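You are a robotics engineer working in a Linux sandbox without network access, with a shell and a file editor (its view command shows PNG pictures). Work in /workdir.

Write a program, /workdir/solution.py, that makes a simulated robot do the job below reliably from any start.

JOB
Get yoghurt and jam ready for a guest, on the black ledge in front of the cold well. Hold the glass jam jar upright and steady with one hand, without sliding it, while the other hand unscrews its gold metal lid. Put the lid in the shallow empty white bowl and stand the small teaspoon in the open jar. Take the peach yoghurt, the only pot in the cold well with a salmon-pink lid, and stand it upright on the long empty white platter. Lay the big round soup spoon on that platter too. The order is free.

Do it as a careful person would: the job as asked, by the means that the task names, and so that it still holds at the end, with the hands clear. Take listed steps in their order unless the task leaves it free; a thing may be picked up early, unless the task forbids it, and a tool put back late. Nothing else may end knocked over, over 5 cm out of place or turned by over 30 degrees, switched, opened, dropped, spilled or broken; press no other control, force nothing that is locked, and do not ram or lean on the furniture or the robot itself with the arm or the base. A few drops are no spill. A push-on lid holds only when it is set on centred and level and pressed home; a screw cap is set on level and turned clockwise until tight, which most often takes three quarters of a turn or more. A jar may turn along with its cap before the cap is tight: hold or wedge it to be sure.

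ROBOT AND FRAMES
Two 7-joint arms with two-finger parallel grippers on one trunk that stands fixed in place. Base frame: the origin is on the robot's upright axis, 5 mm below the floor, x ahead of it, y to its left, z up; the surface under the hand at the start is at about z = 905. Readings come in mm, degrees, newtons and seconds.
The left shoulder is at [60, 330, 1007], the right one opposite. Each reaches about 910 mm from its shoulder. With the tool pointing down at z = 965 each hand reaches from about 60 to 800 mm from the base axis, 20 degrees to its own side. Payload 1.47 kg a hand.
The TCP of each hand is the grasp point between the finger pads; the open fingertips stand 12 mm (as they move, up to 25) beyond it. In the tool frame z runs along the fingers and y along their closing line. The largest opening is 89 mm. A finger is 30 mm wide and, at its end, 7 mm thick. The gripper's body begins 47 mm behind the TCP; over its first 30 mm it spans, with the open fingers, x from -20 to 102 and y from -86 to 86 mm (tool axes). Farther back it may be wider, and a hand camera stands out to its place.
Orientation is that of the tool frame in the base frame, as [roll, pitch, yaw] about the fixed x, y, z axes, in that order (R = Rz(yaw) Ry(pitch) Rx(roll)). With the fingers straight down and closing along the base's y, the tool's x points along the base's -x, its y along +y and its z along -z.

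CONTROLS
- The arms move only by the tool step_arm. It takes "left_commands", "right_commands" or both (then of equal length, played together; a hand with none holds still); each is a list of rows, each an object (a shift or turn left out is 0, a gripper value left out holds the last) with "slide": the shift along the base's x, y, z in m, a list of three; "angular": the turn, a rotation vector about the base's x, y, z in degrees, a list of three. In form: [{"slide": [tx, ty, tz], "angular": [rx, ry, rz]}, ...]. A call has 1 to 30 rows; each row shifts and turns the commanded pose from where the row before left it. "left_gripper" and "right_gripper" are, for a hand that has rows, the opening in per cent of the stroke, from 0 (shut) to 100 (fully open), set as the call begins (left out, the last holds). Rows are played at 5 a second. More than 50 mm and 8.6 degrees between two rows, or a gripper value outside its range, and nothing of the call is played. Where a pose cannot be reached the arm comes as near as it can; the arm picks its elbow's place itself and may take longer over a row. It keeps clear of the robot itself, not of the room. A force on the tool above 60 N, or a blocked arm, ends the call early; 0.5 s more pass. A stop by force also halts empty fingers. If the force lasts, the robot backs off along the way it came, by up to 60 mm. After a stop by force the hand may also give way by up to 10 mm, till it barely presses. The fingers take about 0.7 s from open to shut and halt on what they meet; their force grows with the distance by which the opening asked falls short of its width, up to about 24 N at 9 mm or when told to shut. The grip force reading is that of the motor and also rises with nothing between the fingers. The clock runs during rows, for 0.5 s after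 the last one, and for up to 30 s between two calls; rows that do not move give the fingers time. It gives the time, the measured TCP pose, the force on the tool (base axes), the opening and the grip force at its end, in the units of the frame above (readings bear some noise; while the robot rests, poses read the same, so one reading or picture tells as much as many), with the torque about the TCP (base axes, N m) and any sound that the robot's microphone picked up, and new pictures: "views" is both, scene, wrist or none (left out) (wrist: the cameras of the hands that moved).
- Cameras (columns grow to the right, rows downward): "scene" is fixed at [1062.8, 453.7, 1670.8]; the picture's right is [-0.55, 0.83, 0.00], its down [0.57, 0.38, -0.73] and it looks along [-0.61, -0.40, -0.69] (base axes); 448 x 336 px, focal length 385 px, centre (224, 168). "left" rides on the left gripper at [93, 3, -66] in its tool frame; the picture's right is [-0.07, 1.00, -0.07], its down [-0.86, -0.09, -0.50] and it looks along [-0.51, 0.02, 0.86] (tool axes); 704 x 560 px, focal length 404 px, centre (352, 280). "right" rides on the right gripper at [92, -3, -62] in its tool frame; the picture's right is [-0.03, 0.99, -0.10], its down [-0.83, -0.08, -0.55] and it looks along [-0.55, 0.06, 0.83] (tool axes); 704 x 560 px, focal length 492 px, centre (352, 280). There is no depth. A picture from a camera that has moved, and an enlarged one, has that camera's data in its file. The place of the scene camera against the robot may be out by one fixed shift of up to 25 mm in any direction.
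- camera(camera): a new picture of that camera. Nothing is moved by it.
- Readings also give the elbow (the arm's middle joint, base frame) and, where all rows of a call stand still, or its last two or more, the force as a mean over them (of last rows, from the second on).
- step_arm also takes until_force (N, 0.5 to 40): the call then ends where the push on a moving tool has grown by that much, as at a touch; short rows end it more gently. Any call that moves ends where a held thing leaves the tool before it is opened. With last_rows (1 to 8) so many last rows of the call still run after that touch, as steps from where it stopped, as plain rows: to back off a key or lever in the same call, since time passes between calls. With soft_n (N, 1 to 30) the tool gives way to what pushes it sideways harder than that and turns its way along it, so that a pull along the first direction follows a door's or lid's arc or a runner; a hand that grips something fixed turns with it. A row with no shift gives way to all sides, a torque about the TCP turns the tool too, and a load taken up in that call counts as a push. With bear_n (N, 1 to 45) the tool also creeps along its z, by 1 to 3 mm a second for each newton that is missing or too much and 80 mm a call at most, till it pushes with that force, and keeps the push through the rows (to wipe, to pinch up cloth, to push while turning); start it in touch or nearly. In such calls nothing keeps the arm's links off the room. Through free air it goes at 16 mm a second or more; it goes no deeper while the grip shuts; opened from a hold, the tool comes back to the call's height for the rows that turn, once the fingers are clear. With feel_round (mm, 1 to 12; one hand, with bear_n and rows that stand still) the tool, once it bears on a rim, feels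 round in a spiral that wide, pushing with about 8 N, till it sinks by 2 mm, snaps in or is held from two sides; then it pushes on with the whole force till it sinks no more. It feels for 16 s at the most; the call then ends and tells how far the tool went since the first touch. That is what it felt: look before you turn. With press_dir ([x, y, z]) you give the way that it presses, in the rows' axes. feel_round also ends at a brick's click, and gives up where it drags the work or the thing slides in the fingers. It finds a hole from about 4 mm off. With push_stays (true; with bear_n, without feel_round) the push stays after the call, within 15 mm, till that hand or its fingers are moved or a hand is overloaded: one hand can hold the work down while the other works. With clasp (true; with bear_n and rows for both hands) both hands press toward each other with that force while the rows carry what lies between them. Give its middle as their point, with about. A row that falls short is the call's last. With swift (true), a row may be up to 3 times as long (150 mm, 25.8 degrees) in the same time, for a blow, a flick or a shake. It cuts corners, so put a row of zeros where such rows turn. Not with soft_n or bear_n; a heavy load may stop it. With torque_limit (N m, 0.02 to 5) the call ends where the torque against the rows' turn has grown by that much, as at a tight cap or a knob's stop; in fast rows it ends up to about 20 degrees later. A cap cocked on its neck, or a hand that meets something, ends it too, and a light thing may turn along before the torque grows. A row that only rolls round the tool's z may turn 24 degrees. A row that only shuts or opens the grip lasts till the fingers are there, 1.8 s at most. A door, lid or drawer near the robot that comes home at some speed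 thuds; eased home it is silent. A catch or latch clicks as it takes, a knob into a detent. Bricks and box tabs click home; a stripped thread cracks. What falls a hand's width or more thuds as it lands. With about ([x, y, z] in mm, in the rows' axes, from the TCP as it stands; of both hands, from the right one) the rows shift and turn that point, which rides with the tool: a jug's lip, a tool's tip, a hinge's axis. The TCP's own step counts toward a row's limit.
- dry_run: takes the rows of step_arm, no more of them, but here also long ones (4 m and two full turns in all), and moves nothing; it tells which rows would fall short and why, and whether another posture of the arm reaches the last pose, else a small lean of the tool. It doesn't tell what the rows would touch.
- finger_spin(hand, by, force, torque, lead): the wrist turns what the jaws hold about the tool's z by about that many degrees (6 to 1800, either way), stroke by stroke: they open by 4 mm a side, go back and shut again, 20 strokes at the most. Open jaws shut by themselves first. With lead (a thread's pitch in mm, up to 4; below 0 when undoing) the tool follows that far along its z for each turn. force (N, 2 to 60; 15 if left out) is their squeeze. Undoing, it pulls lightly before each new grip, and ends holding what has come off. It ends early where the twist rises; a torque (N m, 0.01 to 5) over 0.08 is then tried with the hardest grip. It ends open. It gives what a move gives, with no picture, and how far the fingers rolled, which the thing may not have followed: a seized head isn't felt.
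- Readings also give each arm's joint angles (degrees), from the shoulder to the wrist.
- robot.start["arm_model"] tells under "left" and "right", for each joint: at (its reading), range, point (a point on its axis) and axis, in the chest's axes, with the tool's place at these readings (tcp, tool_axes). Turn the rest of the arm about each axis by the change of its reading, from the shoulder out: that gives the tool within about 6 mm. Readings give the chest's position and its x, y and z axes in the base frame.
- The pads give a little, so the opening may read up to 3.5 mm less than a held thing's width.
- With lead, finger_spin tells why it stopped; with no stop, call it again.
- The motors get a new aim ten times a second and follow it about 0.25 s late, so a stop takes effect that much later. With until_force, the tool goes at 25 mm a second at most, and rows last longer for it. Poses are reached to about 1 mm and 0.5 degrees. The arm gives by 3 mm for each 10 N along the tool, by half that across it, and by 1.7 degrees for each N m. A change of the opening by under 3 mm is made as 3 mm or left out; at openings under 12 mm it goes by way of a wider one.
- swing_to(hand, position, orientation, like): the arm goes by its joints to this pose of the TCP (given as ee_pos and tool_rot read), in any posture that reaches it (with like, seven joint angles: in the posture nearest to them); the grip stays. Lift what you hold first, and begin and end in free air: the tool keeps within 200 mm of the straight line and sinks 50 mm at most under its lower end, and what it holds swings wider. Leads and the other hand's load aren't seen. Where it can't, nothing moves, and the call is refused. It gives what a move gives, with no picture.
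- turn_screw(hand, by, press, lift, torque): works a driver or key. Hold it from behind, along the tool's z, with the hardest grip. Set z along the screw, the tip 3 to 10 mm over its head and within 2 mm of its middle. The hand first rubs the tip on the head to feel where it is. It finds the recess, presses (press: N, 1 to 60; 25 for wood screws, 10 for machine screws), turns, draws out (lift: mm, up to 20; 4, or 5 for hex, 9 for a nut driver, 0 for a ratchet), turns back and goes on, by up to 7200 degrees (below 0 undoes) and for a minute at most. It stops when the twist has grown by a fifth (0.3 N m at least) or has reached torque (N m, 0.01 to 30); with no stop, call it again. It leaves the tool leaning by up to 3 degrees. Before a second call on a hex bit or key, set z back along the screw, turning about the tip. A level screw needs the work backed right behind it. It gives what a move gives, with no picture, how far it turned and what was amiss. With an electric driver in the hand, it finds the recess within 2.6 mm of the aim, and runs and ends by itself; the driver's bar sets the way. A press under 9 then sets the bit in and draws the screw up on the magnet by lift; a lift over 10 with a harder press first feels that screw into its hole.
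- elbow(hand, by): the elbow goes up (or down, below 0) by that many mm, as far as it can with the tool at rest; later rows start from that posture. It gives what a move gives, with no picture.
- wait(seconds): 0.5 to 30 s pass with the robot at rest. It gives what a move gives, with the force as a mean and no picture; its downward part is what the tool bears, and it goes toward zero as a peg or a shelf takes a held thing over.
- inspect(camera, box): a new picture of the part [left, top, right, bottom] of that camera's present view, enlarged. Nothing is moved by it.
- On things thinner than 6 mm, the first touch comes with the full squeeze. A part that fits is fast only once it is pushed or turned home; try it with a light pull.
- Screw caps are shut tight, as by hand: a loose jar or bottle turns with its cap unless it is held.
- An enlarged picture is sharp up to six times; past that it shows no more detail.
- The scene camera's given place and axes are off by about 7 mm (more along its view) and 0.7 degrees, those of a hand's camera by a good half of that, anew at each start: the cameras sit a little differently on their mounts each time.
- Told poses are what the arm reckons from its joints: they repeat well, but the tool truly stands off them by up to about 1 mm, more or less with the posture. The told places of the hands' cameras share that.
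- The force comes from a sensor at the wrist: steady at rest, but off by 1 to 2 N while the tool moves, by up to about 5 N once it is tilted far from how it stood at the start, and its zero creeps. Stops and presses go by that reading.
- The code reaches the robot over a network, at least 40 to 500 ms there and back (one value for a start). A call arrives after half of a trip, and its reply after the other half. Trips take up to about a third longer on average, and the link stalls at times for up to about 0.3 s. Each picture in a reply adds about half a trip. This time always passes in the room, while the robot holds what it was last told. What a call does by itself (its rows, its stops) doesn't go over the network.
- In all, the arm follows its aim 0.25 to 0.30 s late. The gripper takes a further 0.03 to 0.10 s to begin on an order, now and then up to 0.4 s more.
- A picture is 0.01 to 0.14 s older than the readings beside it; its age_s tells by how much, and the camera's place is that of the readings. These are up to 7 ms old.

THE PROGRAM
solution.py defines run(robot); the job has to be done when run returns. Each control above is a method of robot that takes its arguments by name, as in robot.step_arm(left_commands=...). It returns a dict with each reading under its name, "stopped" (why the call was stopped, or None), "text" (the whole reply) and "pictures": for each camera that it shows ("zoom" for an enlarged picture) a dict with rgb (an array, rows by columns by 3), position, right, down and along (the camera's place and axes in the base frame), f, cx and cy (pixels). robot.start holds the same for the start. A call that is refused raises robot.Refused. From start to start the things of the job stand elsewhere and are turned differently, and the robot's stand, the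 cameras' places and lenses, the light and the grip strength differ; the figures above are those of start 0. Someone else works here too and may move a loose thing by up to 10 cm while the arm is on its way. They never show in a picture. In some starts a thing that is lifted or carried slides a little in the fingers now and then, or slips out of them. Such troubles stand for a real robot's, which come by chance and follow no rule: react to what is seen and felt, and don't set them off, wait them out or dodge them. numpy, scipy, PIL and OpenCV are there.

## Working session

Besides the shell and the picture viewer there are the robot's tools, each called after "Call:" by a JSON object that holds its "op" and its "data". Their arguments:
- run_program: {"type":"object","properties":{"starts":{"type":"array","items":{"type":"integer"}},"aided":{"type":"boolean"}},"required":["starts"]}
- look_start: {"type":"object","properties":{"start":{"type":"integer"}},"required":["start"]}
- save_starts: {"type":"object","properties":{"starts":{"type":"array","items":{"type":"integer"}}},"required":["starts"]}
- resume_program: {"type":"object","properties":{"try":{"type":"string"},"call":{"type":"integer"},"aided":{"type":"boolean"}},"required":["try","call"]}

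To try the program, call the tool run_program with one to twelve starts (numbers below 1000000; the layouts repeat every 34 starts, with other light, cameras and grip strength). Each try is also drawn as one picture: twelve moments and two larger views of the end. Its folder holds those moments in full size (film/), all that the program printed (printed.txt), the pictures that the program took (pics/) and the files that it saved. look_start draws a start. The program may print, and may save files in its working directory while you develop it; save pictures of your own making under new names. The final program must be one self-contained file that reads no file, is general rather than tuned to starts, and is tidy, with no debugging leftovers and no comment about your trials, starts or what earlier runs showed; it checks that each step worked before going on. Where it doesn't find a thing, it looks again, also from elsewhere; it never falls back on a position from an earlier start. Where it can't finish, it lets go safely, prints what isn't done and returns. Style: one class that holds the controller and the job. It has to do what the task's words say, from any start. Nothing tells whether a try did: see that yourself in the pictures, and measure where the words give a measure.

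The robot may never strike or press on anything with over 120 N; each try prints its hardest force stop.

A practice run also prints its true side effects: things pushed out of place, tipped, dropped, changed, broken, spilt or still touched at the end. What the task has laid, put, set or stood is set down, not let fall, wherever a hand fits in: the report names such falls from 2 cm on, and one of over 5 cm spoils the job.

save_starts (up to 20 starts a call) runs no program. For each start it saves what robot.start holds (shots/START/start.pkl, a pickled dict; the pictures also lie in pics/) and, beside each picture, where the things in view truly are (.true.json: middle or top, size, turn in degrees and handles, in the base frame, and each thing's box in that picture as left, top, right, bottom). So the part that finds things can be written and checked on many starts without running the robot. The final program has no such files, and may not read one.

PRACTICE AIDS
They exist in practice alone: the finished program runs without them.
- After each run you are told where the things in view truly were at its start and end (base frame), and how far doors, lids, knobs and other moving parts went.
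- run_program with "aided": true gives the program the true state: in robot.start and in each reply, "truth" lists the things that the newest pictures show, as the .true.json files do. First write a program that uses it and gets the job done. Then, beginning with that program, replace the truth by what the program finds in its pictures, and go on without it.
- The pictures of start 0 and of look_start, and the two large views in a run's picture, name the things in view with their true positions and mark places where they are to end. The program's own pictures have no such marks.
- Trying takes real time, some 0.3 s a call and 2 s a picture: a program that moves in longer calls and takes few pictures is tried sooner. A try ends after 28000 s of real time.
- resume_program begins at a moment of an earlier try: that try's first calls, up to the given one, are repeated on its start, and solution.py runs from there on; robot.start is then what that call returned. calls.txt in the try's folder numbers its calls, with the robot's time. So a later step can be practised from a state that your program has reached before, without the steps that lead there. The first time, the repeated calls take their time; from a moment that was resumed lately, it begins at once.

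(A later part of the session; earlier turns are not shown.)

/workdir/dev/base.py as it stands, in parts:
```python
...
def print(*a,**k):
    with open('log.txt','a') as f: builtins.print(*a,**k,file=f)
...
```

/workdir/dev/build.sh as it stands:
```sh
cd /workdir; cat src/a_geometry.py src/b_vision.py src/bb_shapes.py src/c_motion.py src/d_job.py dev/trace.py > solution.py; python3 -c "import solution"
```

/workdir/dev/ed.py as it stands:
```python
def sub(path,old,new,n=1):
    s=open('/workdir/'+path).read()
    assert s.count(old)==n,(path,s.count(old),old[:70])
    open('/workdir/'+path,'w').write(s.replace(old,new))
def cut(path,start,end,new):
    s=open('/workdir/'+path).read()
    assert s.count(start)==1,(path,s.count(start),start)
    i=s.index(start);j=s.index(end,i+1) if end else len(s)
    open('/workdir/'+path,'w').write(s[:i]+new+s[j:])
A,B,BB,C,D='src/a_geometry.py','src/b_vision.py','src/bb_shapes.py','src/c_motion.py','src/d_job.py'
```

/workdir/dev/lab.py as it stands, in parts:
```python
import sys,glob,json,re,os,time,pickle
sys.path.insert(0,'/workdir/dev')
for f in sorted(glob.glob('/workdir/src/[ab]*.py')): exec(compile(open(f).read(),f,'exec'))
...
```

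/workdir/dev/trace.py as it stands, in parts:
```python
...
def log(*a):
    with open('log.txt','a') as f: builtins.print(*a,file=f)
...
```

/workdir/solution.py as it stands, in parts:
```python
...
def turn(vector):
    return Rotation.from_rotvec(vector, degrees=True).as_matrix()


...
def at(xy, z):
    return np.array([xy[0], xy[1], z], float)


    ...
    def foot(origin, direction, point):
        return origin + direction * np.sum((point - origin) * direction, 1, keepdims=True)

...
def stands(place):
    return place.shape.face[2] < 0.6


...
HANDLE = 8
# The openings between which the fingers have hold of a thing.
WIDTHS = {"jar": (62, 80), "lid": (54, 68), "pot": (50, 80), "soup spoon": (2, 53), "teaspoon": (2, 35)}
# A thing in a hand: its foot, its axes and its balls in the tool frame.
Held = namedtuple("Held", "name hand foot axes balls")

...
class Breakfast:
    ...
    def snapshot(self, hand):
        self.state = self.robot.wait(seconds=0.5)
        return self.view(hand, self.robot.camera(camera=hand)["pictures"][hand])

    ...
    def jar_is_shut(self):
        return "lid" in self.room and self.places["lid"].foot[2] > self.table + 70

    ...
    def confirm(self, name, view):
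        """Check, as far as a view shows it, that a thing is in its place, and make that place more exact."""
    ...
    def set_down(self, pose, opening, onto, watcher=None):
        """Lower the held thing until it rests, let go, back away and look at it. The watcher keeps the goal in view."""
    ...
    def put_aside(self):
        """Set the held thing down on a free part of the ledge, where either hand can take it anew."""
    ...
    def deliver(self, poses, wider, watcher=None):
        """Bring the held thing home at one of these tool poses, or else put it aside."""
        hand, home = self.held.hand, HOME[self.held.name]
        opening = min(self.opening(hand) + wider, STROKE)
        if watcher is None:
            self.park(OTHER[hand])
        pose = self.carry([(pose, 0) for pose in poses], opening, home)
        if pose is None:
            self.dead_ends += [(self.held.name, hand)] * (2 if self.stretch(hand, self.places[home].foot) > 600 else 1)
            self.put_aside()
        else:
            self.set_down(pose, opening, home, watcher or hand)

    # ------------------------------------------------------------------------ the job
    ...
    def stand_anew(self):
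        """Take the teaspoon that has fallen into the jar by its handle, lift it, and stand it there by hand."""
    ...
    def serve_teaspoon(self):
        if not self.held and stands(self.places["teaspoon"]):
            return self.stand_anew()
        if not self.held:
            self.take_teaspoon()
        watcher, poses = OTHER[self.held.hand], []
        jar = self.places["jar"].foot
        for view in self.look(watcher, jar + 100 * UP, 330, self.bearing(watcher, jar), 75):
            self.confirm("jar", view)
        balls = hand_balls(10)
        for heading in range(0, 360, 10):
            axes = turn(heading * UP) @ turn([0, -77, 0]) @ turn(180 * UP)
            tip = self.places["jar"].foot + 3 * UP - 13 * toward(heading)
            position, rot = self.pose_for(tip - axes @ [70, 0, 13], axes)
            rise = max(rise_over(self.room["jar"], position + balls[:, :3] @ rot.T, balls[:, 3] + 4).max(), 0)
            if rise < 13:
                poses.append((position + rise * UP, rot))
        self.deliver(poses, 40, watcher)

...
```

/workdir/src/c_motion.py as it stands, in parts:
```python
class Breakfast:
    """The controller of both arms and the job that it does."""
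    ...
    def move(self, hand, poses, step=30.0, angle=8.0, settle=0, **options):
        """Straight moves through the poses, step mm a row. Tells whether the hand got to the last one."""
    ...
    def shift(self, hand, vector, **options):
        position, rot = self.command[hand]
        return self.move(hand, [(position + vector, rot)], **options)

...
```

View /tmp/m.png

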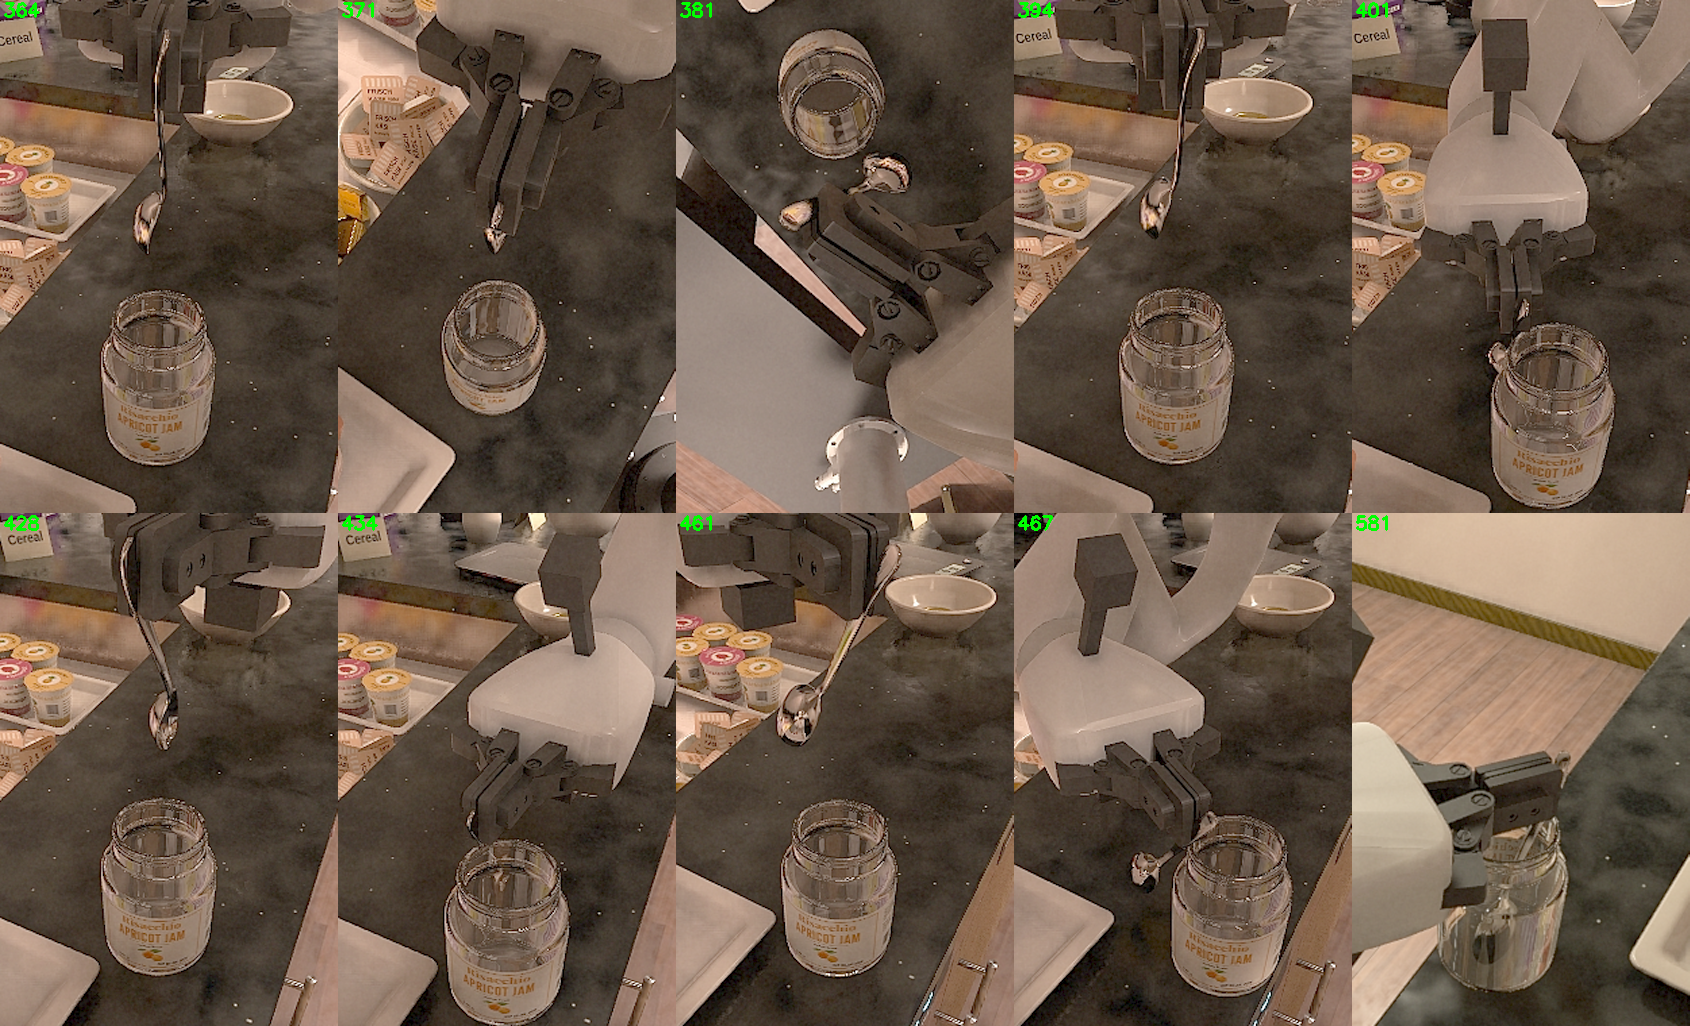

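```bash
cd /workdir && grep -n "    def move" -A26 src/c_motion.py && python3 - <<'EOF'
import sys
sys.path.insert(0,'/workdir/dev')
from ed import *
sub(C,'''# The openings between which''','''# The teaspoon's tip, over its foot.
TIP = np.array([70.0, 0.0, 13.0])
# The openings between which''')
sub(C,'''# A thing in a hand: its foot, its axes and its balls in the tool frame.
Held = namedtuple("Held", "name hand foot axes balls")''','''# A thing in a hand: its foot, its axes and its balls in the tool frame, and whether a touch may have shifted it.
Held = namedtuple("Held", "name hand foot axes balls doubtful", defaults=[False])''')
sub(D,'''            self.put_aside()
        else:
            self.set_down(pose, opening, home, watcher or hand)
''','''            return self.put_aside()
        if home == "jar":
            self.dip(pose, watcher)
        self.set_down(pose, opening, home, watcher or hand)

    def dip(self, pose, watcher):
        """Lead the teaspoon's tip through the middle of the jar's mouth, in stages that must leave the jar unmoved."""
        self.confirm("jar", self.snapshot(watcher))
        hand, jar, (position, rot) = self.held.hand, self.places["jar"].foot, pose
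        aside = at(jar - position - rot @ (self.held.foot + self.held.axes @ TIP), 0)
        self.shift(hand, aside, step=5)
        self.ways_out.append((hand, self.command[hand]))
        self.held = self.held._replace(doubtful=True)
        for height, share in ((80, 1), (55, 0.5), (30, 0)):
            free = self.move(hand, [(position + at(share * aside, height), rot)], step=5, settle=1, until_force=3)
            self.confirm("jar", self.snapshot(watcher))
            log("DIP", height, free, aside.round(1), (self.places["jar"].foot - jar).round(1))
            if not free or np.linalg.norm(self.places["jar"].foot - jar) > 6:
                self.lost.add("jar")
                raise RuntimeError("the teaspoon missed the jar's mouth")
        self.ways_out.pop()
''')
sub(D,'''        if not self.held and stands(self.places["teaspoon"]):
            return self.stand_anew()
''','''        if self.held and self.held.doubtful:
            return self.put_aside()
        if not self.held and stands(self.places["teaspoon"]):
            return self.stand_anew()
''')
sub(D,"tip - axes @ [70, 0, 13]","tip - axes @ TIP")
EOF
sh dev/build.sh
cat > dev/inject_pivot.py <<'EOF'


_take_up = Breakfast.take_up
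def _skewed(self, hand, name):
    """test only: the program is told a wrong hold the first time, as if the teaspoon had pivoted"""
    _take_up(self, hand, name)
    if name == "teaspoon" and not self.jar_is_shut() and not getattr(self, "_dipped", False):
        y = self.places["jar"].foot[1]
        angle = 20 if y > 150 else -20 if y > -140 else 9 if y > -230 else 14
        r = turn([0, angle, 0]); c = np.array([0, 0, 18.0]); h = self.held
        b = h.balls.copy(); b[:, :3] = c + (b[:, :3] - c) @ r.T
        self.held = h._replace(foot=c + r @ (h.foot - c), axes=r @ h.axes, balls=b)
        self._true = h
        print("injected pivot", angle)
Breakfast.take_up = _skewed
_dip = Breakfast.dip
def _dip2(self, pose, watcher):
    first = not getattr(self, "_dipped", False)
    self._dipped = True
    try:
        _dip(self, pose, watcher)
    finally:
        if first and self.held:
            self.held = self._true._replace(doubtful=self.held.doubtful)
Breakfast.dip = _dip2
EOF
cat dev/inject_pivot.py >> solution.py; python3 -c "import solution"
```

```text
166:    def move(self, hand, poses, step=30.0, angle=8.0, settle=0, **options):
167-        """Straight moves through the poses, step mm a row. Tells whether the hand got to the last one."""
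168-        path = subdivide(self.command[hand], poses, step, angle) + [poses[-1]] * settle
169-        for first in range(0, len(path), 30):
170-            part = path[first:first + 30]
171-            self.state = self.robot.step_arm(**{hand + "_commands": self.rows(hand, part)}, **options)
172-            if self.state["stopped"] or "out of reach" in self.state["text"]:
173-                self.command[hand] = self.pose(hand)
174-                return False
175-            self.command[hand] = part[-1]
176-        return True
177-
178-    def shift(self, hand, vector, **options):
179-        position, rot = self.command[hand]
180-        return self.move(hand, [(position + vector, rot)], **options)
181-
182-    def grip(self, hand, opening):
183-        """Drive the fingers toward an opening and give the one at which they stand."""
184-        percent = float(np.clip(100 * opening / STROKE, 0, 100))
185-        self.state = self.robot.step_arm(**{hand + "_commands": [{}], hand + "_gripper": percent})
186-        return self.opening(hand)
187-
188-    def swing(self, hand, joints):
189-        """Go by the joints to a posture. Tells whether the arm has it: the controller may refuse or pick another."""
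190-        tcp, tool, points, _ = (rows[0] for rows in forward(self.arms[hand], joints))
191-        angles = Rotation.from_matrix(tool).as_euler("xyz", degrees=True)
192-        try:Traceback (most recent call last):
  File "<stdin>", line 4, in <module>
  File "/workdir/dev/ed.py", line 3, in sub
    assert s.count(old)==n,(path,s.count(old),old[:70])
           ^^^^^^^^^^^^^^^
AssertionError: ('src/c_motion.py', 0, '# The openings between which')
Traceback (most recent call last):
  File "<string>", line 1, in <module>
    import solution
  File "/workdir/solution.py", line 1598, in <module>
    _dip = Breakfast.dip
           ^^^^^^^^^^^^^
AttributeError: type object 'Breakfast' has no attribute 'dip'
```

Call:
{"op": "run_program", "data": {"starts": [227,228,219,229], "aided": true}}

```text
start 227: the program crashed; ended at 0 s after 0 calls; force stops 0; side effects: none; picture: runs/046_start227/film.png
truly, at the start (base frame, mm): apricot jam jar middle [371.0, 214.0, 951.0], turned -120.0 degrees; lid middle [371.0, 214.0, 1000.0], turned -87.0 degrees; spare bowl top [546.0, -266.0, 906.0], turned -4.0 degrees; teaspoon middle [423.0, 43.0, 907.0], turned 118.0 degrees; jam top [371.0, 214.0, 904.0], turned -120.0 degrees; peach yoghurt pot middle [789.0, -175.0, 803.0], turned -15.0 degrees; spare platter middle [486.0, 446.0, 910.0], turned -87.0 degrees; soup spoon middle [356.0, 386.0, 909.0], turned -99.0 degrees; fridge switch middle [339.0, -18.0, 792.0], turned to 10.0 degrees (shut -10.0, open 10.0); cold well thermostat middle [309.0, 416.0, 790.0], turned to -25.0 degrees (shut -75.0, open 75.0); fridge thermostat middle [336.0, -103.0, 790.0], turned to -25.0 degrees (shut -75.0, open 75.0); cooling switch middle [312.0,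 501.0, 792.0], turned to 10.0 degrees (shut -10.0, open 10.0); spare bowl middle [546.0, -266.0, 925.0], turned -4.0 degrees; canopy light switch middle [308.0, 576.0, 792.0], turned to 10.0 degrees (shut -10.0, open 10.0)
truly, at the end (base frame, mm): apricot jam jar middle [371.0, 214.0, 951.0], turned -120.0 degrees; lid middle [371.0, 214.0, 1000.0], turned -87.0 degrees; spare bowl top [546.0, -266.0, 906.0], turned -4.0 degrees; teaspoon middle [423.0, 43.0, 907.0], turned 118.0 degrees; jam top [371.0, 214.0, 904.0], turned -120.0 degrees; peach yoghurt pot middle [789.0, -175.0, 803.0], turned -15.0 degrees; spare platter middle [486.0, 446.0, 910.0], turned -87.0 degrees; soup spoon middle [356.0, 386.0, 909.0], turned -99.0 degrees; fridge switch middle [339.0, -18.0, 792.0], turned to 10.0 degrees (shut -10.0, open 10.0); cold well thermostat middle [309.0, 416.0, 790.0], turned to -25.0 degrees (shut -75.0, open 75.0); fridge thermostat middle [336.0, -103.0, 790.0], turned to -25.0 degrees (shut -75.0, open 75.0); cooling switch middle [312.0, 501.0, 792.0], turned to 10.0 degrees (shut -10.0, open 10.0); spare bowl middle [546.0, -266.0, 925.0], turned -4.0 degrees; canopy light switch middle [308.0, 576.0, 792.0], turned to 10.0 degrees (shut -10.0, open 10.0)
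truly, parts that move: fridge switch turns from -10 (shut) to 10 (open) degrees: 10 at the start, 10 to 10 on the way, 10 at the end; cold well thermostat turns from -75 (shut) to 75 (open) degrees: -25 at the start, -25 to -25 on the way, -25 at the end; fridge thermostat turns from -75 (shut) to 75 (open) degrees: -25 at the start, -25 to -25 on the way, -25 at the end; cooling switch turns from -10 (shut) to 10 (open) degrees: 10 at the start, 10 to 10 on the way, 10 at the end; canopy light switch turns from -10 (shut) to 10 (open) degrees: 10 at the start, 10 to 10 on the way, 10 at the end
Traceback (most recent call last):
  File "solution.py", line 1598, in <module>
    _dip = Breakfast.dip
           ^^^^^^^^^^^^^
AttributeError: type object 'Breakfast' has no attribute 'dip'

start 228: the program crashed; ended at 0 s after 0 calls; force stops 0; side effects: none; picture: runs/046_start228/film.png
truly, at the start (base frame, mm): apricot jam jar middle [419.0, -118.0, 952.0], turned 0.0 degrees; lid middle [419.0, -118.0, 1000.0], turned 0.0 degrees; spare bowl top [390.0, -427.0, 907.0], turned 120.0 degrees; teaspoon middle [322.0, -133.0, 908.0], turned -97.0 degrees; jam top [419.0, -118.0, 905.0], turned 0.0 degrees; peach yoghurt pot middle [728.0, -250.0, 804.0], turned -20.0 degrees; spare platter middle [506.0, 333.0, 911.0], turned 82.0 degrees; soup spoon middle [389.0, 61.0, 910.0], turned 47.0 degrees; spare bowl middle [390.0, -427.0, 926.0], turned 120.0 degrees; fridge thermostat middle [284.0, -140.0, 791.0], turned to -25.0 degrees (shut -75.0, open 75.0); fridge switch middle [294.0, -55.0, 793.0], turned to 10.0 degrees (shut -10.0, open 10.0)
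truly, at the end (base frame, mm): apricot jam jar middle [419.0, -118.0, 952.0], turned 0.0 degrees; lid middle [419.0, -118.0, 1000.0], turned 0.0 degrees; spare bowl top [390.0, -427.0, 907.0], turned 120.0 degrees; teaspoon middle [322.0, -133.0, 908.0], turned -97.0 degrees; jam top [419.0, -118.0, 905.0], turned 0.0 degrees; peach yoghurt pot middle [728.0, -250.0, 804.0], turned -20.0 degrees; spare platter middle [506.0, 333.0, 911.0], turned 82.0 degrees; soup spoon middle [389.0, 61.0, 910.0], turned 47.0 degrees; spare bowl middle [390.0, -427.0, 926.0], turned 120.0 degrees; fridge thermostat middle [284.0, -140.0, 791.0], turned to -25.0 degrees (shut -75.0, open 75.0); fridge switch middle [294.0, -55.0, 793.0], turned to 10.0 degrees (shut -10.0, open 10.0)
truly, parts that move: fridge thermostat turns from -75 (shut) to 75 (open) degrees: -25 at the start, -25 to -25 on the way, -25 at the end; fridge switch turns from -10 (shut) to 10 (open) degrees: 10 at the start, 10 to 10 on the way, 10 at the end
Traceback (most recent call last):
  File "solution.py", line 1598, in <module>
    _dip = Breakfast.dip
           ^^^^^^^^^^^^^
AttributeError: type object 'Breakfast' has no attribute 'dip'

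start 219: the program crashed; ended at 0 s after 0 calls; force stops 0; side effects: none; picture: runs/046_start219/film.png
truly, at the start (base frame, mm): apricot jam jar middle [438.0, -217.0, 951.0], turned 49.0 degrees; lid middle [438.0, -217.0, 999.0], turned 73.0 degrees; spare bowl top [430.0, -467.0, 906.0], turned 88.0 degrees; teaspoon middle [577.0, -369.0, 907.0], turned -110.0 degrees; jam top [438.0, -217.0, 904.0], turned 49.0 degrees; peach yoghurt pot middle [782.0, -270.0, 803.0], turned -16.0 degrees; spare platter middle [533.0, 92.0, 910.0], turned 93.0 degrees; soup spoon middle [378.0, -2.0, 909.0], turned -90.0 degrees; spare bowl middle [430.0, -467.0, 924.0], turned 88.0 degrees; fridge thermostat middle [331.0, -190.0, 790.0], turned to -25.0 degrees (shut -75.0, open 75.0); fridge switch middle [335.0, -105.0, 792.0], turned to 10.0 degrees (shut -10.0, open 10.0)
truly, at the end (base frame, mm): apricot jam jar middle [438.0, -217.0, 951.0], turned 49.0 degrees; lid middle [438.0, -217.0, 999.0], turned 73.0 degrees; spare bowl top [430.0, -467.0, 906.0], turned 88.0 degrees; teaspoon middle [577.0, -369.0, 907.0], turned -110.0 degrees; jam top [438.0, -217.0, 904.0], turned 49.0 degrees; peach yoghurt pot middle [782.0, -270.0, 803.0], turned -16.0 degrees; spare platter middle [533.0, 92.0, 910.0], turned 93.0 degrees; soup spoon middle [378.0, -2.0, 909.0], turned -90.0 degrees; spare bowl middle [430.0, -467.0, 924.0], turned 88.0 degrees; fridge thermostat middle [331.0, -190.0, 790.0], turned to -25.0 degrees (shut -75.0, open 75.0); fridge switch middle [335.0, -105.0, 792.0], turned to 10.0 degrees (shut -10.0, open 10.0)
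truly, parts that move: fridge thermostat turns from -75 (shut) to 75 (open) degrees: -25 at the start, -25 to -25 on the way, -25 at the end; fridge switch turns from -10 (shut) to 10 (open) degrees: 10 at the start, 10 to 10 on the way, 10 at the end
Traceback (most recent call last):
  File "solution.py", line 1598, in <module>
    _dip = Breakfast.dip
           ^^^^^^^^^^^^^
AttributeError: type object 'Breakfast' has no attribute 'dip'

start 229: the program crashed; ended at 0 s after 0 calls; force stops 0; side effects: none; picture: runs/046_start229/film.png
truly, at the start (base frame, mm): apricot jam jar middle [488.0, -280.0, 952.0], turned -133.0 degrees; lid middle [488.0, -280.0, 1000.0], turned -133.0 degrees; spare bowl top [517.0, -450.0, 906.0], turned -157.0 degrees; teaspoon middle [371.0, -235.0, 907.0], turned 94.0 degrees; jam top [488.0, -280.0, 904.0], turned -133.0 degrees; peach yoghurt pot middle [786.0, -271.0, 803.0], turned -19.0 degrees; spare platter middle [536.0, 27.0, 911.0], turned -92.0 degrees; soup spoon middle [380.0, 179.0, 909.0], turned -90.0 degrees; spare bowl middle [517.0, -450.0, 925.0], turned -157.0 degrees; kitchen scale tare button middle [670.0, -475.0, 919.0], slid to -0.0 (shut 0.0, open 2.0); kitchen scale middle [765.0, -511.0, 909.0], turned -144.0 degrees; fridge switch middle [347.0, -87.0, 793.0], turned to 10.0 degrees (shut -10.0, open 10.0); fridge thermostat middle [339.0, -172.0, 790.0], turned to -25.0 degrees (shut -75.0, open 75.0); cereal bowl middle [638.0, -733.0, 936.0], turned -123.0 degrees
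truly, at the end (base frame, mm): apricot jam jar middle [488.0, -280.0, 952.0], turned -133.0 degrees; lid middle [488.0, -280.0, 1000.0], turned -133.0 degrees; spare bowl top [517.0, -450.0, 906.0], turned -157.0 degrees; teaspoon middle [371.0, -235.0, 907.0], turned 94.0 degrees; jam top [488.0, -280.0, 904.0], turned -133.0 degrees; peach yoghurt pot middle [786.0, -271.0, 803.0], turned -19.0 degrees; spare platter middle [536.0, 27.0, 911.0], turned -92.0 degrees; soup spoon middle [380.0, 179.0, 909.0], turned -90.0 degrees; spare bowl middle [517.0, -450.0, 925.0], turned -157.0 degrees; kitchen scale tare button middle [670.0, -475.0, 919.0], slid to -0.0 (shut 0.0, open 2.0); kitchen scale middle [765.0, -511.0, 909.0], turned -144.0 degrees; fridge switch middle [347.0, -87.0, 793.0], turned to 10.0 degrees (shut -10.0, open 10.0); fridge thermostat middle [339.0, -172.0, 790.0], turned to -25.0 degrees (shut -75.0, open 75.0); cereal bowl middle [638.0, -733.0, 936.0], turned -123.0 degrees
truly, parts that move: kitchen scale tare button slides from 0 (shut) to 2 (open) mm: -0 at the start, -0 to -0 on the way, -0 at the end; fridge switch turns from -10 (shut) to 10 (open) degrees: 10 at the start, 10 to 10 on the way, 10 at the end; fridge thermostat turns from -75 (shut) to 75 (open) degrees: -25 at the start, -25 to -25 on the way, -25 at the end
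Traceback (most recent call last):
  File "solution.py", line 1598, in <module>
    _dip = Breakfast.dip
           ^^^^^^^^^^^^^
AttributeError: type object 'Breakfast' has no attribute 'dip'
```

```bash
cd /workdir && grep -l "^Held = " src/* && python3 - <<'EOF'
import sys
sys.path.insert(0,'/workdir/dev')
from ed import *
sub(BB,'''# The openings between which''','''# The teaspoon's tip, over its foot.
TIP = np.array([70.0, 0.0, 13.0])
# The openings between which''')
sub(BB,'''# A thing in a hand: its foot, its axes and its balls in the tool frame.
Held = namedtuple("Held", "name hand foot axes balls")''','''# A thing in a hand: its foot, its axes and its balls in the tool frame, and whether a touch may have shifted it.
Held = namedtuple("Held", "name hand foot axes balls doubtful", defaults=[False])''')
sub(D,'''            self.put_aside()
        else:
            self.set_down(pose, opening, home, watcher or hand)
''','''            return self.put_aside()
        if home == "jar":
            self.dip(pose, watcher)
        self.set_down(pose, opening, home, watcher or hand)

    def dip(self, pose, watcher):
        """Lead the teaspoon's tip through the middle of the jar's mouth, in stages that must leave the jar unmoved."""
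        self.confirm("jar", self.snapshot(watcher))
        hand, jar, (position, rot) = self.held.hand, self.places["jar"].foot, pose
        aside = at(jar - position - rot @ (self.held.foot + self.held.axes @ TIP), 0)
        self.shift(hand, aside, step=5)
        self.ways_out.append((hand, self.command[hand]))
        self.held = self.held._replace(doubtful=True)
        for height, share in ((80, 1), (55, 0.5), (30, 0)):
            free = self.move(hand, [(position + at(share * aside, height), rot)], step=5, settle=1, until_force=3)
            self.confirm("jar", self.snapshot(watcher))
            log("DIP", height, free, aside.round(1), (self.places["jar"].foot - jar).round(1))
            if not free or np.linalg.norm(self.places["jar"].foot - jar) > 6:
                self.lost.add("jar")
                raise RuntimeError("the teaspoon missed the jar's mouth")
        self.ways_out.pop()
''')
sub(D,'''        if not self.held and stands(self.places["teaspoon"]):
            return self.stand_anew()
''','''        if self.held and self.held.doubtful:
            return self.put_aside()
        if not self.held and stands(self.places["teaspoon"]):
            return self.stand_anew()
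''')
sub(D,"tip - axes @ [70, 0, 13]","tip - axes @ TIP")
EOF
sh dev/build.sh; cat dev/inject_pivot.py >> solution.py; python3 -c "import solution; print('ok')"
```

```text
src/bb_shapes.py
ok
```

```bash
cd /workdir && tail -40 solution.py && grep -n "def dip" -A60 src/d_job.py | head -120
```

```text
            s.n+=1
            h=k.get('hand') or ('left' if 'left_commands' in k else 'right')
            extra=[l[:200] for l in t['text'].split('\n') if not l.startswith(('left_','right_','time_s','chest','left joints','right joints','taken'))]
            opt={a:b for a,b in k.items() if not a.endswith('commands') and a not in('hand','position','orientation','like')}
            who='/'.join(f.name for f in traceback.extract_stack()[-4:-1])
            if h+'_ee_pos' in t:
                log(s.n,who,h[0],len(k.get(h+'_commands',[])),opt or '','t',t['time_s'],t[h+'_ee_pos'],[round(v) for v in t[h+'_tool_rot']],'F',t[h+'_force'],'w',t[h+'_width'],t[h+'_grasp_force'],'q',[round(v) for v in t[h+'_joint angles']],('off %d'%np.abs(np.subtract(k['like'],t[h+'_joint angles'])).max()) if 'like' in k else '',t['stopped'] or '',extra or '')
            else: log(s.n,who,name,opt or '',extra or '')
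            s.note(t)
            return t
        return call
def run(robot):
    t=Trace(robot);c=_time.process_time()
    t.b=Breakfast(t);t.b.run()
    log('cpu',_time.process_time()-c)


_take_up = Breakfast.take_up
def _skewed(self, hand, name):
    """test only: the program is told a wrong hold the first time, as if the teaspoon had pivoted"""
    _take_up(self, hand, name)
    if name == "teaspoon" and not self.jar_is_shut() and not getattr(self, "_dipped", False):
        y = self.places["jar"].foot[1]
        angle = 20 if y > 150 else -20 if y > -140 else 9 if y > -230 else 14
        r = turn([0, angle, 0]); c = np.array([0, 0, 18.0]); h = self.held
        b = h.balls.copy(); b[:, :3] = c + (b[:, :3] - c) @ r.T
        self.held = h._replace(foot=c + r @ (h.foot - c), axes=r @ h.axes, balls=b)
        self._true = h
        print("injected pivot", angle)
Breakfast.take_up = _skewed
_dip = Breakfast.dip
def _dip2(self, pose, watcher):
    first = not getattr(self, "_dipped", False)
    self._dipped = True
    try:
        _dip(self, pose, watcher)
    finally:
        if first and self.held:
            self.held = self._true._replace(doubtful=self.held.doubtful)
Breakfast.dip = _dip2
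473:    def dip(self, pose, watcher):
474-        """Lead the teaspoon's tip through the middle of the jar's mouth, in stages that must leave the jar unmoved."""
475-        self.confirm("jar", self.snapshot(watcher))
476-        hand, jar, (position, rot) = self.held.hand, self.places["jar"].foot, pose
477-        aside = at(jar - position - rot @ (self.held.foot + self.held.axes @ TIP), 0)
478-        self.shift(hand, aside, step=5)
479-        self.ways_out.append((hand, self.command[hand]))
480-        self.held = self.held._replace(doubtful=True)
481-        for height, share in ((80, 1), (55, 0.5), (30, 0)):
482-            free = self.move(hand, [(position + at(share * aside, height), rot)], step=5, settle=1, until_force=3)
483-            self.confirm("jar", self.snapshot(watcher))
484-            log("DIP", height, free, aside.round(1), (self.places["jar"].foot - jar).round(1))
485-            if not free or np.linalg.norm(self.places["jar"].foot - jar) > 6:
486-                self.lost.add("jar")
487-                raise RuntimeError("the teaspoon missed the jar's mouth")
488-        self.ways_out.pop()
489-
490-    # ------------------------------------------------------------------------ the job
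491-
492-    def platter_spot(self, along, across):
493-        """A spot on the platter's floor, so far from its middle toward the right shoulder."""
494-        platter = self.places["platter"]
495-        spot, shoulder = platter.foot.copy(), self.arms["right"]["point"][1] - platter.foot
496-        for distance, axis in ((along, toward(platter.yaw)), (across, toward(platter.yaw + 90))):
497-            spot += distance * axis * np.sign(axis @ shoulder)
498-        return at(spot, self.table + 4)
499-
500-    def serve_soup_spoon(self):
501-        if not self.held:
502-            spots = [(along, heading, -abs(along - 8) / 2) for along in (20, 8, -10, -30, -55) for heading in (0, 180)]
503-            self.take_spoon("soup spoon", spots)
504-        yaw = self.places["platter"].yaw
505-        self.deliver([self.pose_for(self.platter_spot(-35, 15), turn((yaw + flip + skew) * UP))
506-                      for flip in (0, 180) for skew in (-15, 0, 15)], 20)
507-
508-    def plan_jar(self):
509-        """Which hand holds the jar, the heading of both hands, and the postures from which they close in."""
510-        jar, options = self.places["jar"].foot, []
511-        for holder, heading in product(SIDE, range(-180, 180, 6)):
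512-            turner = OTHER[holder]
513-            hold, on_lid = self.jar_grasps(heading)
514-            outside = backed(hold, 75)
515-            way_in = [(outside[0] + 70 * UP, hold[1]), outside, hold]
516-            strokes = [(on_lid[0] + 45 * UP, on_lid[1]), *((on_lid[0], aim(heading + k)) for k in (0, -40, 40))]
517-            gap = self.hand_gap(subdivide(way_in[0], way_in[1:], 15, 90), STROKE, ("jar", "lid", "ledge"))
518-            if gap < 4 or abs(wrap(heading - self.bearing(holder, jar))) > 130:
519-                continue
520-            joints, merit = self.posture(holder, way_in)
521-            top_joints, top_merit = (None, 0) if joints is None else self.posture(turner, strokes)
522-            if top_joints is None:
523-                continue
524-            (mine, my_radii), (theirs, their_radii) = (
525-                arm_balls(self.arms[hand], [posture, *self.track(hand, posture, way)[0]], np.zeros((0, 4)))
526-                for hand, posture, way in ((holder, joints, way_in), (turner, top_joints, strokes[:2])))
527-            apart = min((cdist(a, b) - my_radii[:, None] - their_radii).min() for a, b in product(mine, theirs))
528-            if apart > 22:
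529-                worth = merit + top_merit + min(gap, 25) + 0.2 * min(apart, 120) + self.whim()
530-                worth += 25 * (self.stretch(turner, self.places["bowl"].foot) < 640)
531-                options.append((worth, holder, heading, joints, top_joints))
532-        log("JARPLAN", len(options), [(round(o[0]), o[1], o[2]) for o in sorted(options, key=lambda o: -o[0])[:3]] or [(0, "-", 0)])
533-        return max(options, key=lambda option: option[0])[1:] if options else None
```

Call:
{"op": "run_program", "data": {"starts": [227,228,219,229], "aided": true}}

```text
start 227: the program ran to its end; ended at 760 s after 531 calls; force stops 0; side effects: none; picture: runs/047_start227/film.png
truly, at the start (base frame, mm): apricot jam jar middle [371.0, 214.0, 951.0], turned -120.0 degrees; lid middle [371.0, 214.0, 1000.0], turned -87.0 degrees; spare bowl top [546.0, -266.0, 906.0], turned -4.0 degrees; teaspoon middle [423.0, 43.0, 907.0], turned 118.0 degrees; jam top [371.0, 214.0, 904.0], turned -120.0 degrees; peach yoghurt pot middle [789.0, -175.0, 803.0], turned -15.0 degrees; spare platter middle [486.0, 446.0, 910.0], turned -87.0 degrees; soup spoon middle [356.0, 386.0, 909.0], turned -99.0 degrees; fridge switch middle [339.0, -18.0, 792.0], turned to 10.0 degrees (shut -10.0, open 10.0); cold well thermostat middle [309.0, 416.0, 790.0], turned to -25.0 degrees (shut -75.0, open 75.0); fridge thermostat middle [336.0, -103.0, 790.0], turned to -25.0 degrees (shut -75.0, open 75.0); cooling switch middle [312.0, 501.0, 792.0], turned to 10.0 degrees (shut -10.0, open 10.0); spare bowl middle [546.0, -266.0, 925.0], turned -4.0 degrees; canopy light switch middle [308.0, 576.0, 792.0], turned to 10.0 degrees (shut -10.0,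 open 10.0)
truly, at the end (base frame, mm): apricot jam jar middle [381.0, 183.0, 951.0], turned -118.0 degrees; jam top [381.0, 183.0, 904.0], turned -118.0 degrees; peach yoghurt pot middle [490.0, 353.0, 937.0], turned -11.0 degrees; spare platter middle [486.0, 446.0, 910.0], turned -87.0 degrees; soup spoon middle [469.0, 481.0, 913.0], turned -85.0 degrees; foil lid middle [490.0, 351.0, 970.0], its own corners [[460.0, 333.0, 970.0], [511.0, 323.0, 969.0], [521.0, 374.0, 970.0], [470.0, 384.0, 970.0]], 100% lying open; canopy light switch middle [308.0, 576.0, 792.0], turned to 10.0 degrees (shut -10.0, open 10.0); cooling switch middle [312.0, 501.0, 792.0], turned to 10.0 degrees (shut -10.0, open 10.0); cold well thermostat middle [309.0, 416.0, 790.0], turned to -25.0 degrees (shut -75.0, open 75.0); side plate middle [365.0, 917.0, 941.0], turned -92.0 degrees
truly, parts that move: fridge switch turns from -10 (shut) to 10 (open) degrees: 10 at the start, 10 to 10 on the way, 10 at the end; cold well thermostat turns from -75 (shut) to 75 (open) degrees: -25 at the start, -25 to -25 on the way, -25 at the end; fridge thermostat turns from -75 (shut) to 75 (open) degrees: -25 at the start, -25 to -25 on the way, -25 at the end; cooling switch turns from -10 (shut) to 10 (open) degrees: 10 at the start, 10 to 10 on the way, 10 at the end; canopy light switch turns from -10 (shut) to 10 (open) degrees: 10 at the start, 10 to 10 on the way, 10 at the end; kitchen scale tare button slides from 0 (shut) to 2 (open) mm: -0 at the start, -0 to -0 on the way, -0 at the end; glass cupboard drawer slides from 0 (shut) to 475 (open) mm: 0 at the start, 0 to 0 on the way, 0 at the end
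the soup spoon isn't where it was
injected pivot 20
the jar isn't where it was
the teaspoon isn't where it was
all is served

start 228: the program ran to its end; ended at 947 s after 665 calls; force stops 0; side effects: none; picture: runs/047_start228/film.png
truly, at the start (base frame, mm): apricot jam jar middle [419.0, -118.0, 952.0], turned 0.0 degrees; lid middle [419.0, -118.0, 1000.0], turned 0.0 degrees; spare bowl top [390.0, -427.0, 907.0], turned 120.0 degrees; teaspoon middle [322.0, -133.0, 908.0], turned -97.0 degrees; jam top [419.0, -118.0, 905.0], turned 0.0 degrees; peach yoghurt pot middle [728.0, -250.0, 804.0], turned -20.0 degrees; spare platter middle [506.0, 333.0, 911.0], turned 82.0 degrees; soup spoon middle [389.0, 61.0, 910.0], turned 47.0 degrees; spare bowl middle [390.0, -427.0, 926.0], turned 120.0 degrees; fridge thermostat middle [284.0, -140.0, 791.0], turned to -25.0 degrees (shut -75.0, open 75.0); fridge switch middle [294.0, -55.0, 793.0], turned to 10.0 degrees (shut -10.0, open 10.0)
truly, at the end (base frame, mm): apricot jam jar middle [434.0, -133.0, 952.0], turned -5.0 degrees; lid middle [390.0, -428.0, 914.0], turned -41.0 degrees; spare bowl top [390.0, -427.0, 907.0], turned 120.0 degrees; teaspoon middle [433.0, -132.0, 968.0], turned 44.0 degrees; jam top [434.0, -133.0, 905.0], turned -5.0 degrees; peach yoghurt pot middle [493.0, 242.0, 938.0], turned -4.0 degrees; spare platter middle [506.0, 333.0, 911.0], turned 82.0 degrees; soup spoon middle [496.0, 371.0, 914.0], turned 66.0 degrees; spare bowl middle [390.0, -427.0, 926.0], turned 120.0 degrees; cereal bowl middle [558.0, -688.0, 932.0], turned -140.0 degrees; foil lid middle [493.0, 240.0, 971.0], its own corners [[465.0, 218.0, 971.0], [517.0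, 215.0, 971.0], [521.0, 266.0, 971.0], [469.0, 270.0, 971.0]], 100% lying open
truly, parts that move: fridge thermostat turns from -75 (shut) to 75 (open) degrees: -25 at the start, -25 to -25 on the way, -25 at the end; fridge switch turns from -10 (shut) to 10 (open) degrees: 10 at the start, 10 to 10 on the way, 10 at the end; kitchen scale tare button slides from 0 (shut) to 2 (open) mm: -0 at the start, -0 to -0 on the way, -0 at the end; glass cupboard drawer slides from 0 (shut) to 475 (open) mm: 0 at the start, 0 to 0 on the way, 0 at the end; cold well thermostat turns from -75 (shut) to 75 (open) degrees: -25 at the start, -25 to -25 on the way, -25 at the end
injected pivot -20
the teaspoon isn't where it was
the teaspoon isn't where it was
injected pivot -20
the jar isn't where it was
injected pivot -20
the teaspoon missed the jar's mouth
the teaspoon didn't get to the jar
the teaspoon slipped out of the left hand
all is served

start 219: the program ran to its end; ended at 469 s after 328 calls; force stops 0; side effects: none; picture: runs/047_start219/film.png
truly, at the start (base frame, mm): apricot jam jar middle [438.0, -217.0, 951.0], turned 49.0 degrees; lid middle [438.0, -217.0, 999.0], turned 73.0 degrees; spare bowl top [430.0, -467.0, 906.0], turned 88.0 degrees; teaspoon middle [577.0, -369.0, 907.0], turned -110.0 degrees; jam top [438.0, -217.0, 904.0], turned 49.0 degrees; peach yoghurt pot middle [782.0, -270.0, 803.0], turned -16.0 degrees; spare platter middle [533.0, 92.0, 910.0], turned 93.0 degrees; soup spoon middle [378.0, -2.0, 909.0], turned -90.0 degrees; spare bowl middle [430.0, -467.0, 924.0], turned 88.0 degrees; fridge thermostat middle [331.0, -190.0, 790.0], turned to -25.0 degrees (shut -75.0, open 75.0); fridge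 switch middle [335.0, -105.0, 792.0], turned to 10.0 degrees (shut -10.0, open 10.0)
truly, at the end (base frame, mm): apricot jam jar middle [438.0, -218.0, 951.0], turned 49.0 degrees; lid middle [434.0, -466.0, 913.0], turned 33.0 degrees; spare bowl top [431.0, -467.0, 906.0], turned 88.0 degrees; jam top [438.0, -218.0, 904.0], turned 49.0 degrees; peach yoghurt pot middle [538.0, 1.0, 937.0], turned -17.0 degrees; spare platter middle [533.0, 92.0, 910.0], turned 93.0 degrees; soup spoon middle [516.0, 123.0, 913.0], turned -87.0 degrees; spare bowl middle [431.0, -467.0, 924.0], turned 88.0 degrees
truly, parts that move: fridge thermostat turns from -75 (shut) to 75 (open) degrees: -25 at the start, -25 to -25 on the way, -25 at the end; fridge switch turns from -10 (shut) to 10 (open) degrees: 10 at the start, 10 to 10 on the way, 10 at the end; kitchen scale tare button slides from 0 (shut) to 2 (open) mm: -0 at the start, -0 to -0 on the way, -0 at the end; glass cupboard drawer slides from 0 (shut) to 475 (open) mm: 0 at the start, 0 to 0 on the way, 0 at the end
injected pivot 9
all is served

start 229: the program ran to its end; ended at 1273 s after 710 calls; force stops 0; side effects: jam was pushed out of place; picture: runs/047_start229/film.png
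truly, at the start (base frame, mm): apricot jam jar middle [488.0, -280.0, 952.0], turned -133.0 degrees; lid middle [488.0, -280.0, 1000.0], turned -133.0 degrees; spare bowl top [517.0, -450.0, 906.0], turned -157.0 degrees; teaspoon middle [371.0, -235.0, 907.0], turned 94.0 degrees; jam top [488.0, -280.0, 904.0], turned -133.0 degrees; peach yoghurt pot middle [786.0, -271.0, 803.0], turned -19.0 degrees; spare platter middle [536.0, 27.0, 911.0], turned -92.0 degrees; soup spoon middle [380.0, 179.0, 909.0], turned -90.0 degrees; spare bowl middle [517.0, -450.0, 925.0], turned -157.0 degrees; kitchen scale tare button middle [670.0, -475.0, 919.0], slid to -0.0 (shut 0.0, open 2.0); kitchen scale middle [765.0, -511.0, 909.0], turned -144.0 degrees; fridge switch middle [347.0, -87.0, 793.0], turned to 10.0 degrees (shut -10.0, open 10.0); fridge thermostat middle [339.0, -172.0, 790.0], turned to -25.0 degrees (shut -75.0, open 75.0); cereal bowl middle [638.0, -733.0, 936.0], turned -123.0 degrees
truly, at the end (base frame, mm): apricot jam jar middle [512.0, -233.0, 952.0], turned -135.0 degrees; lid middle [518.0, -450.0, 913.0], turned -170.0 degrees; spare bowl top [518.0, -450.0, 906.0], turned -157.0 degrees; teaspoon middle [449.0, -234.0, 907.0], turned -58.0 degrees; jam top [512.0, -233.0, 904.0], turned -135.0 degrees; peach yoghurt pot middle [533.0, -67.0, 937.0], turned -5.0 degrees; spare platter middle [536.0, 27.0, 911.0], turned -92.0 degrees; soup spoon middle [522.0, 63.0, 913.0], turned -93.0 degrees; spare bowl middle [518.0, -450.0, 925.0], turned -157.0 degrees
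truly, parts that move: kitchen scale tare button slides from 0 (shut) to 2 (open) mm: -0 at the start, -0 to -0 on the way, -0 at the end; fridge switch turns from -10 (shut) to 10 (open) degrees: 10 at the start, 10 to 10 on the way, 10 at the end; fridge thermostat turns from -75 (shut) to 75 (open) degrees: -25 at the start, -25 to -25 on the way, -25 at the end; glass cupboard drawer slides from 0 (shut) to 475 (open) mm: 0 at the start, 0 to 0 on the way, 0 at the end; cold well thermostat turns from -75 (shut) to 75 (open) degrees: -25 at the start, -25 to -25 on the way, -25 at the end
the teaspoon isn't where it was
injected pivot 14
the jar isn't where it was
there is no place to put the teaspoon down
there is no place to put the teaspoon down
there is no place to put the teaspoon down
the teaspoon is not to be seen
the teaspoon is not to be seen
the teaspoon is not to be seen
the teaspoon is not to be seen
the teaspoon is not to be seen
not done: the teaspoon hasn't been brought to the jar
```

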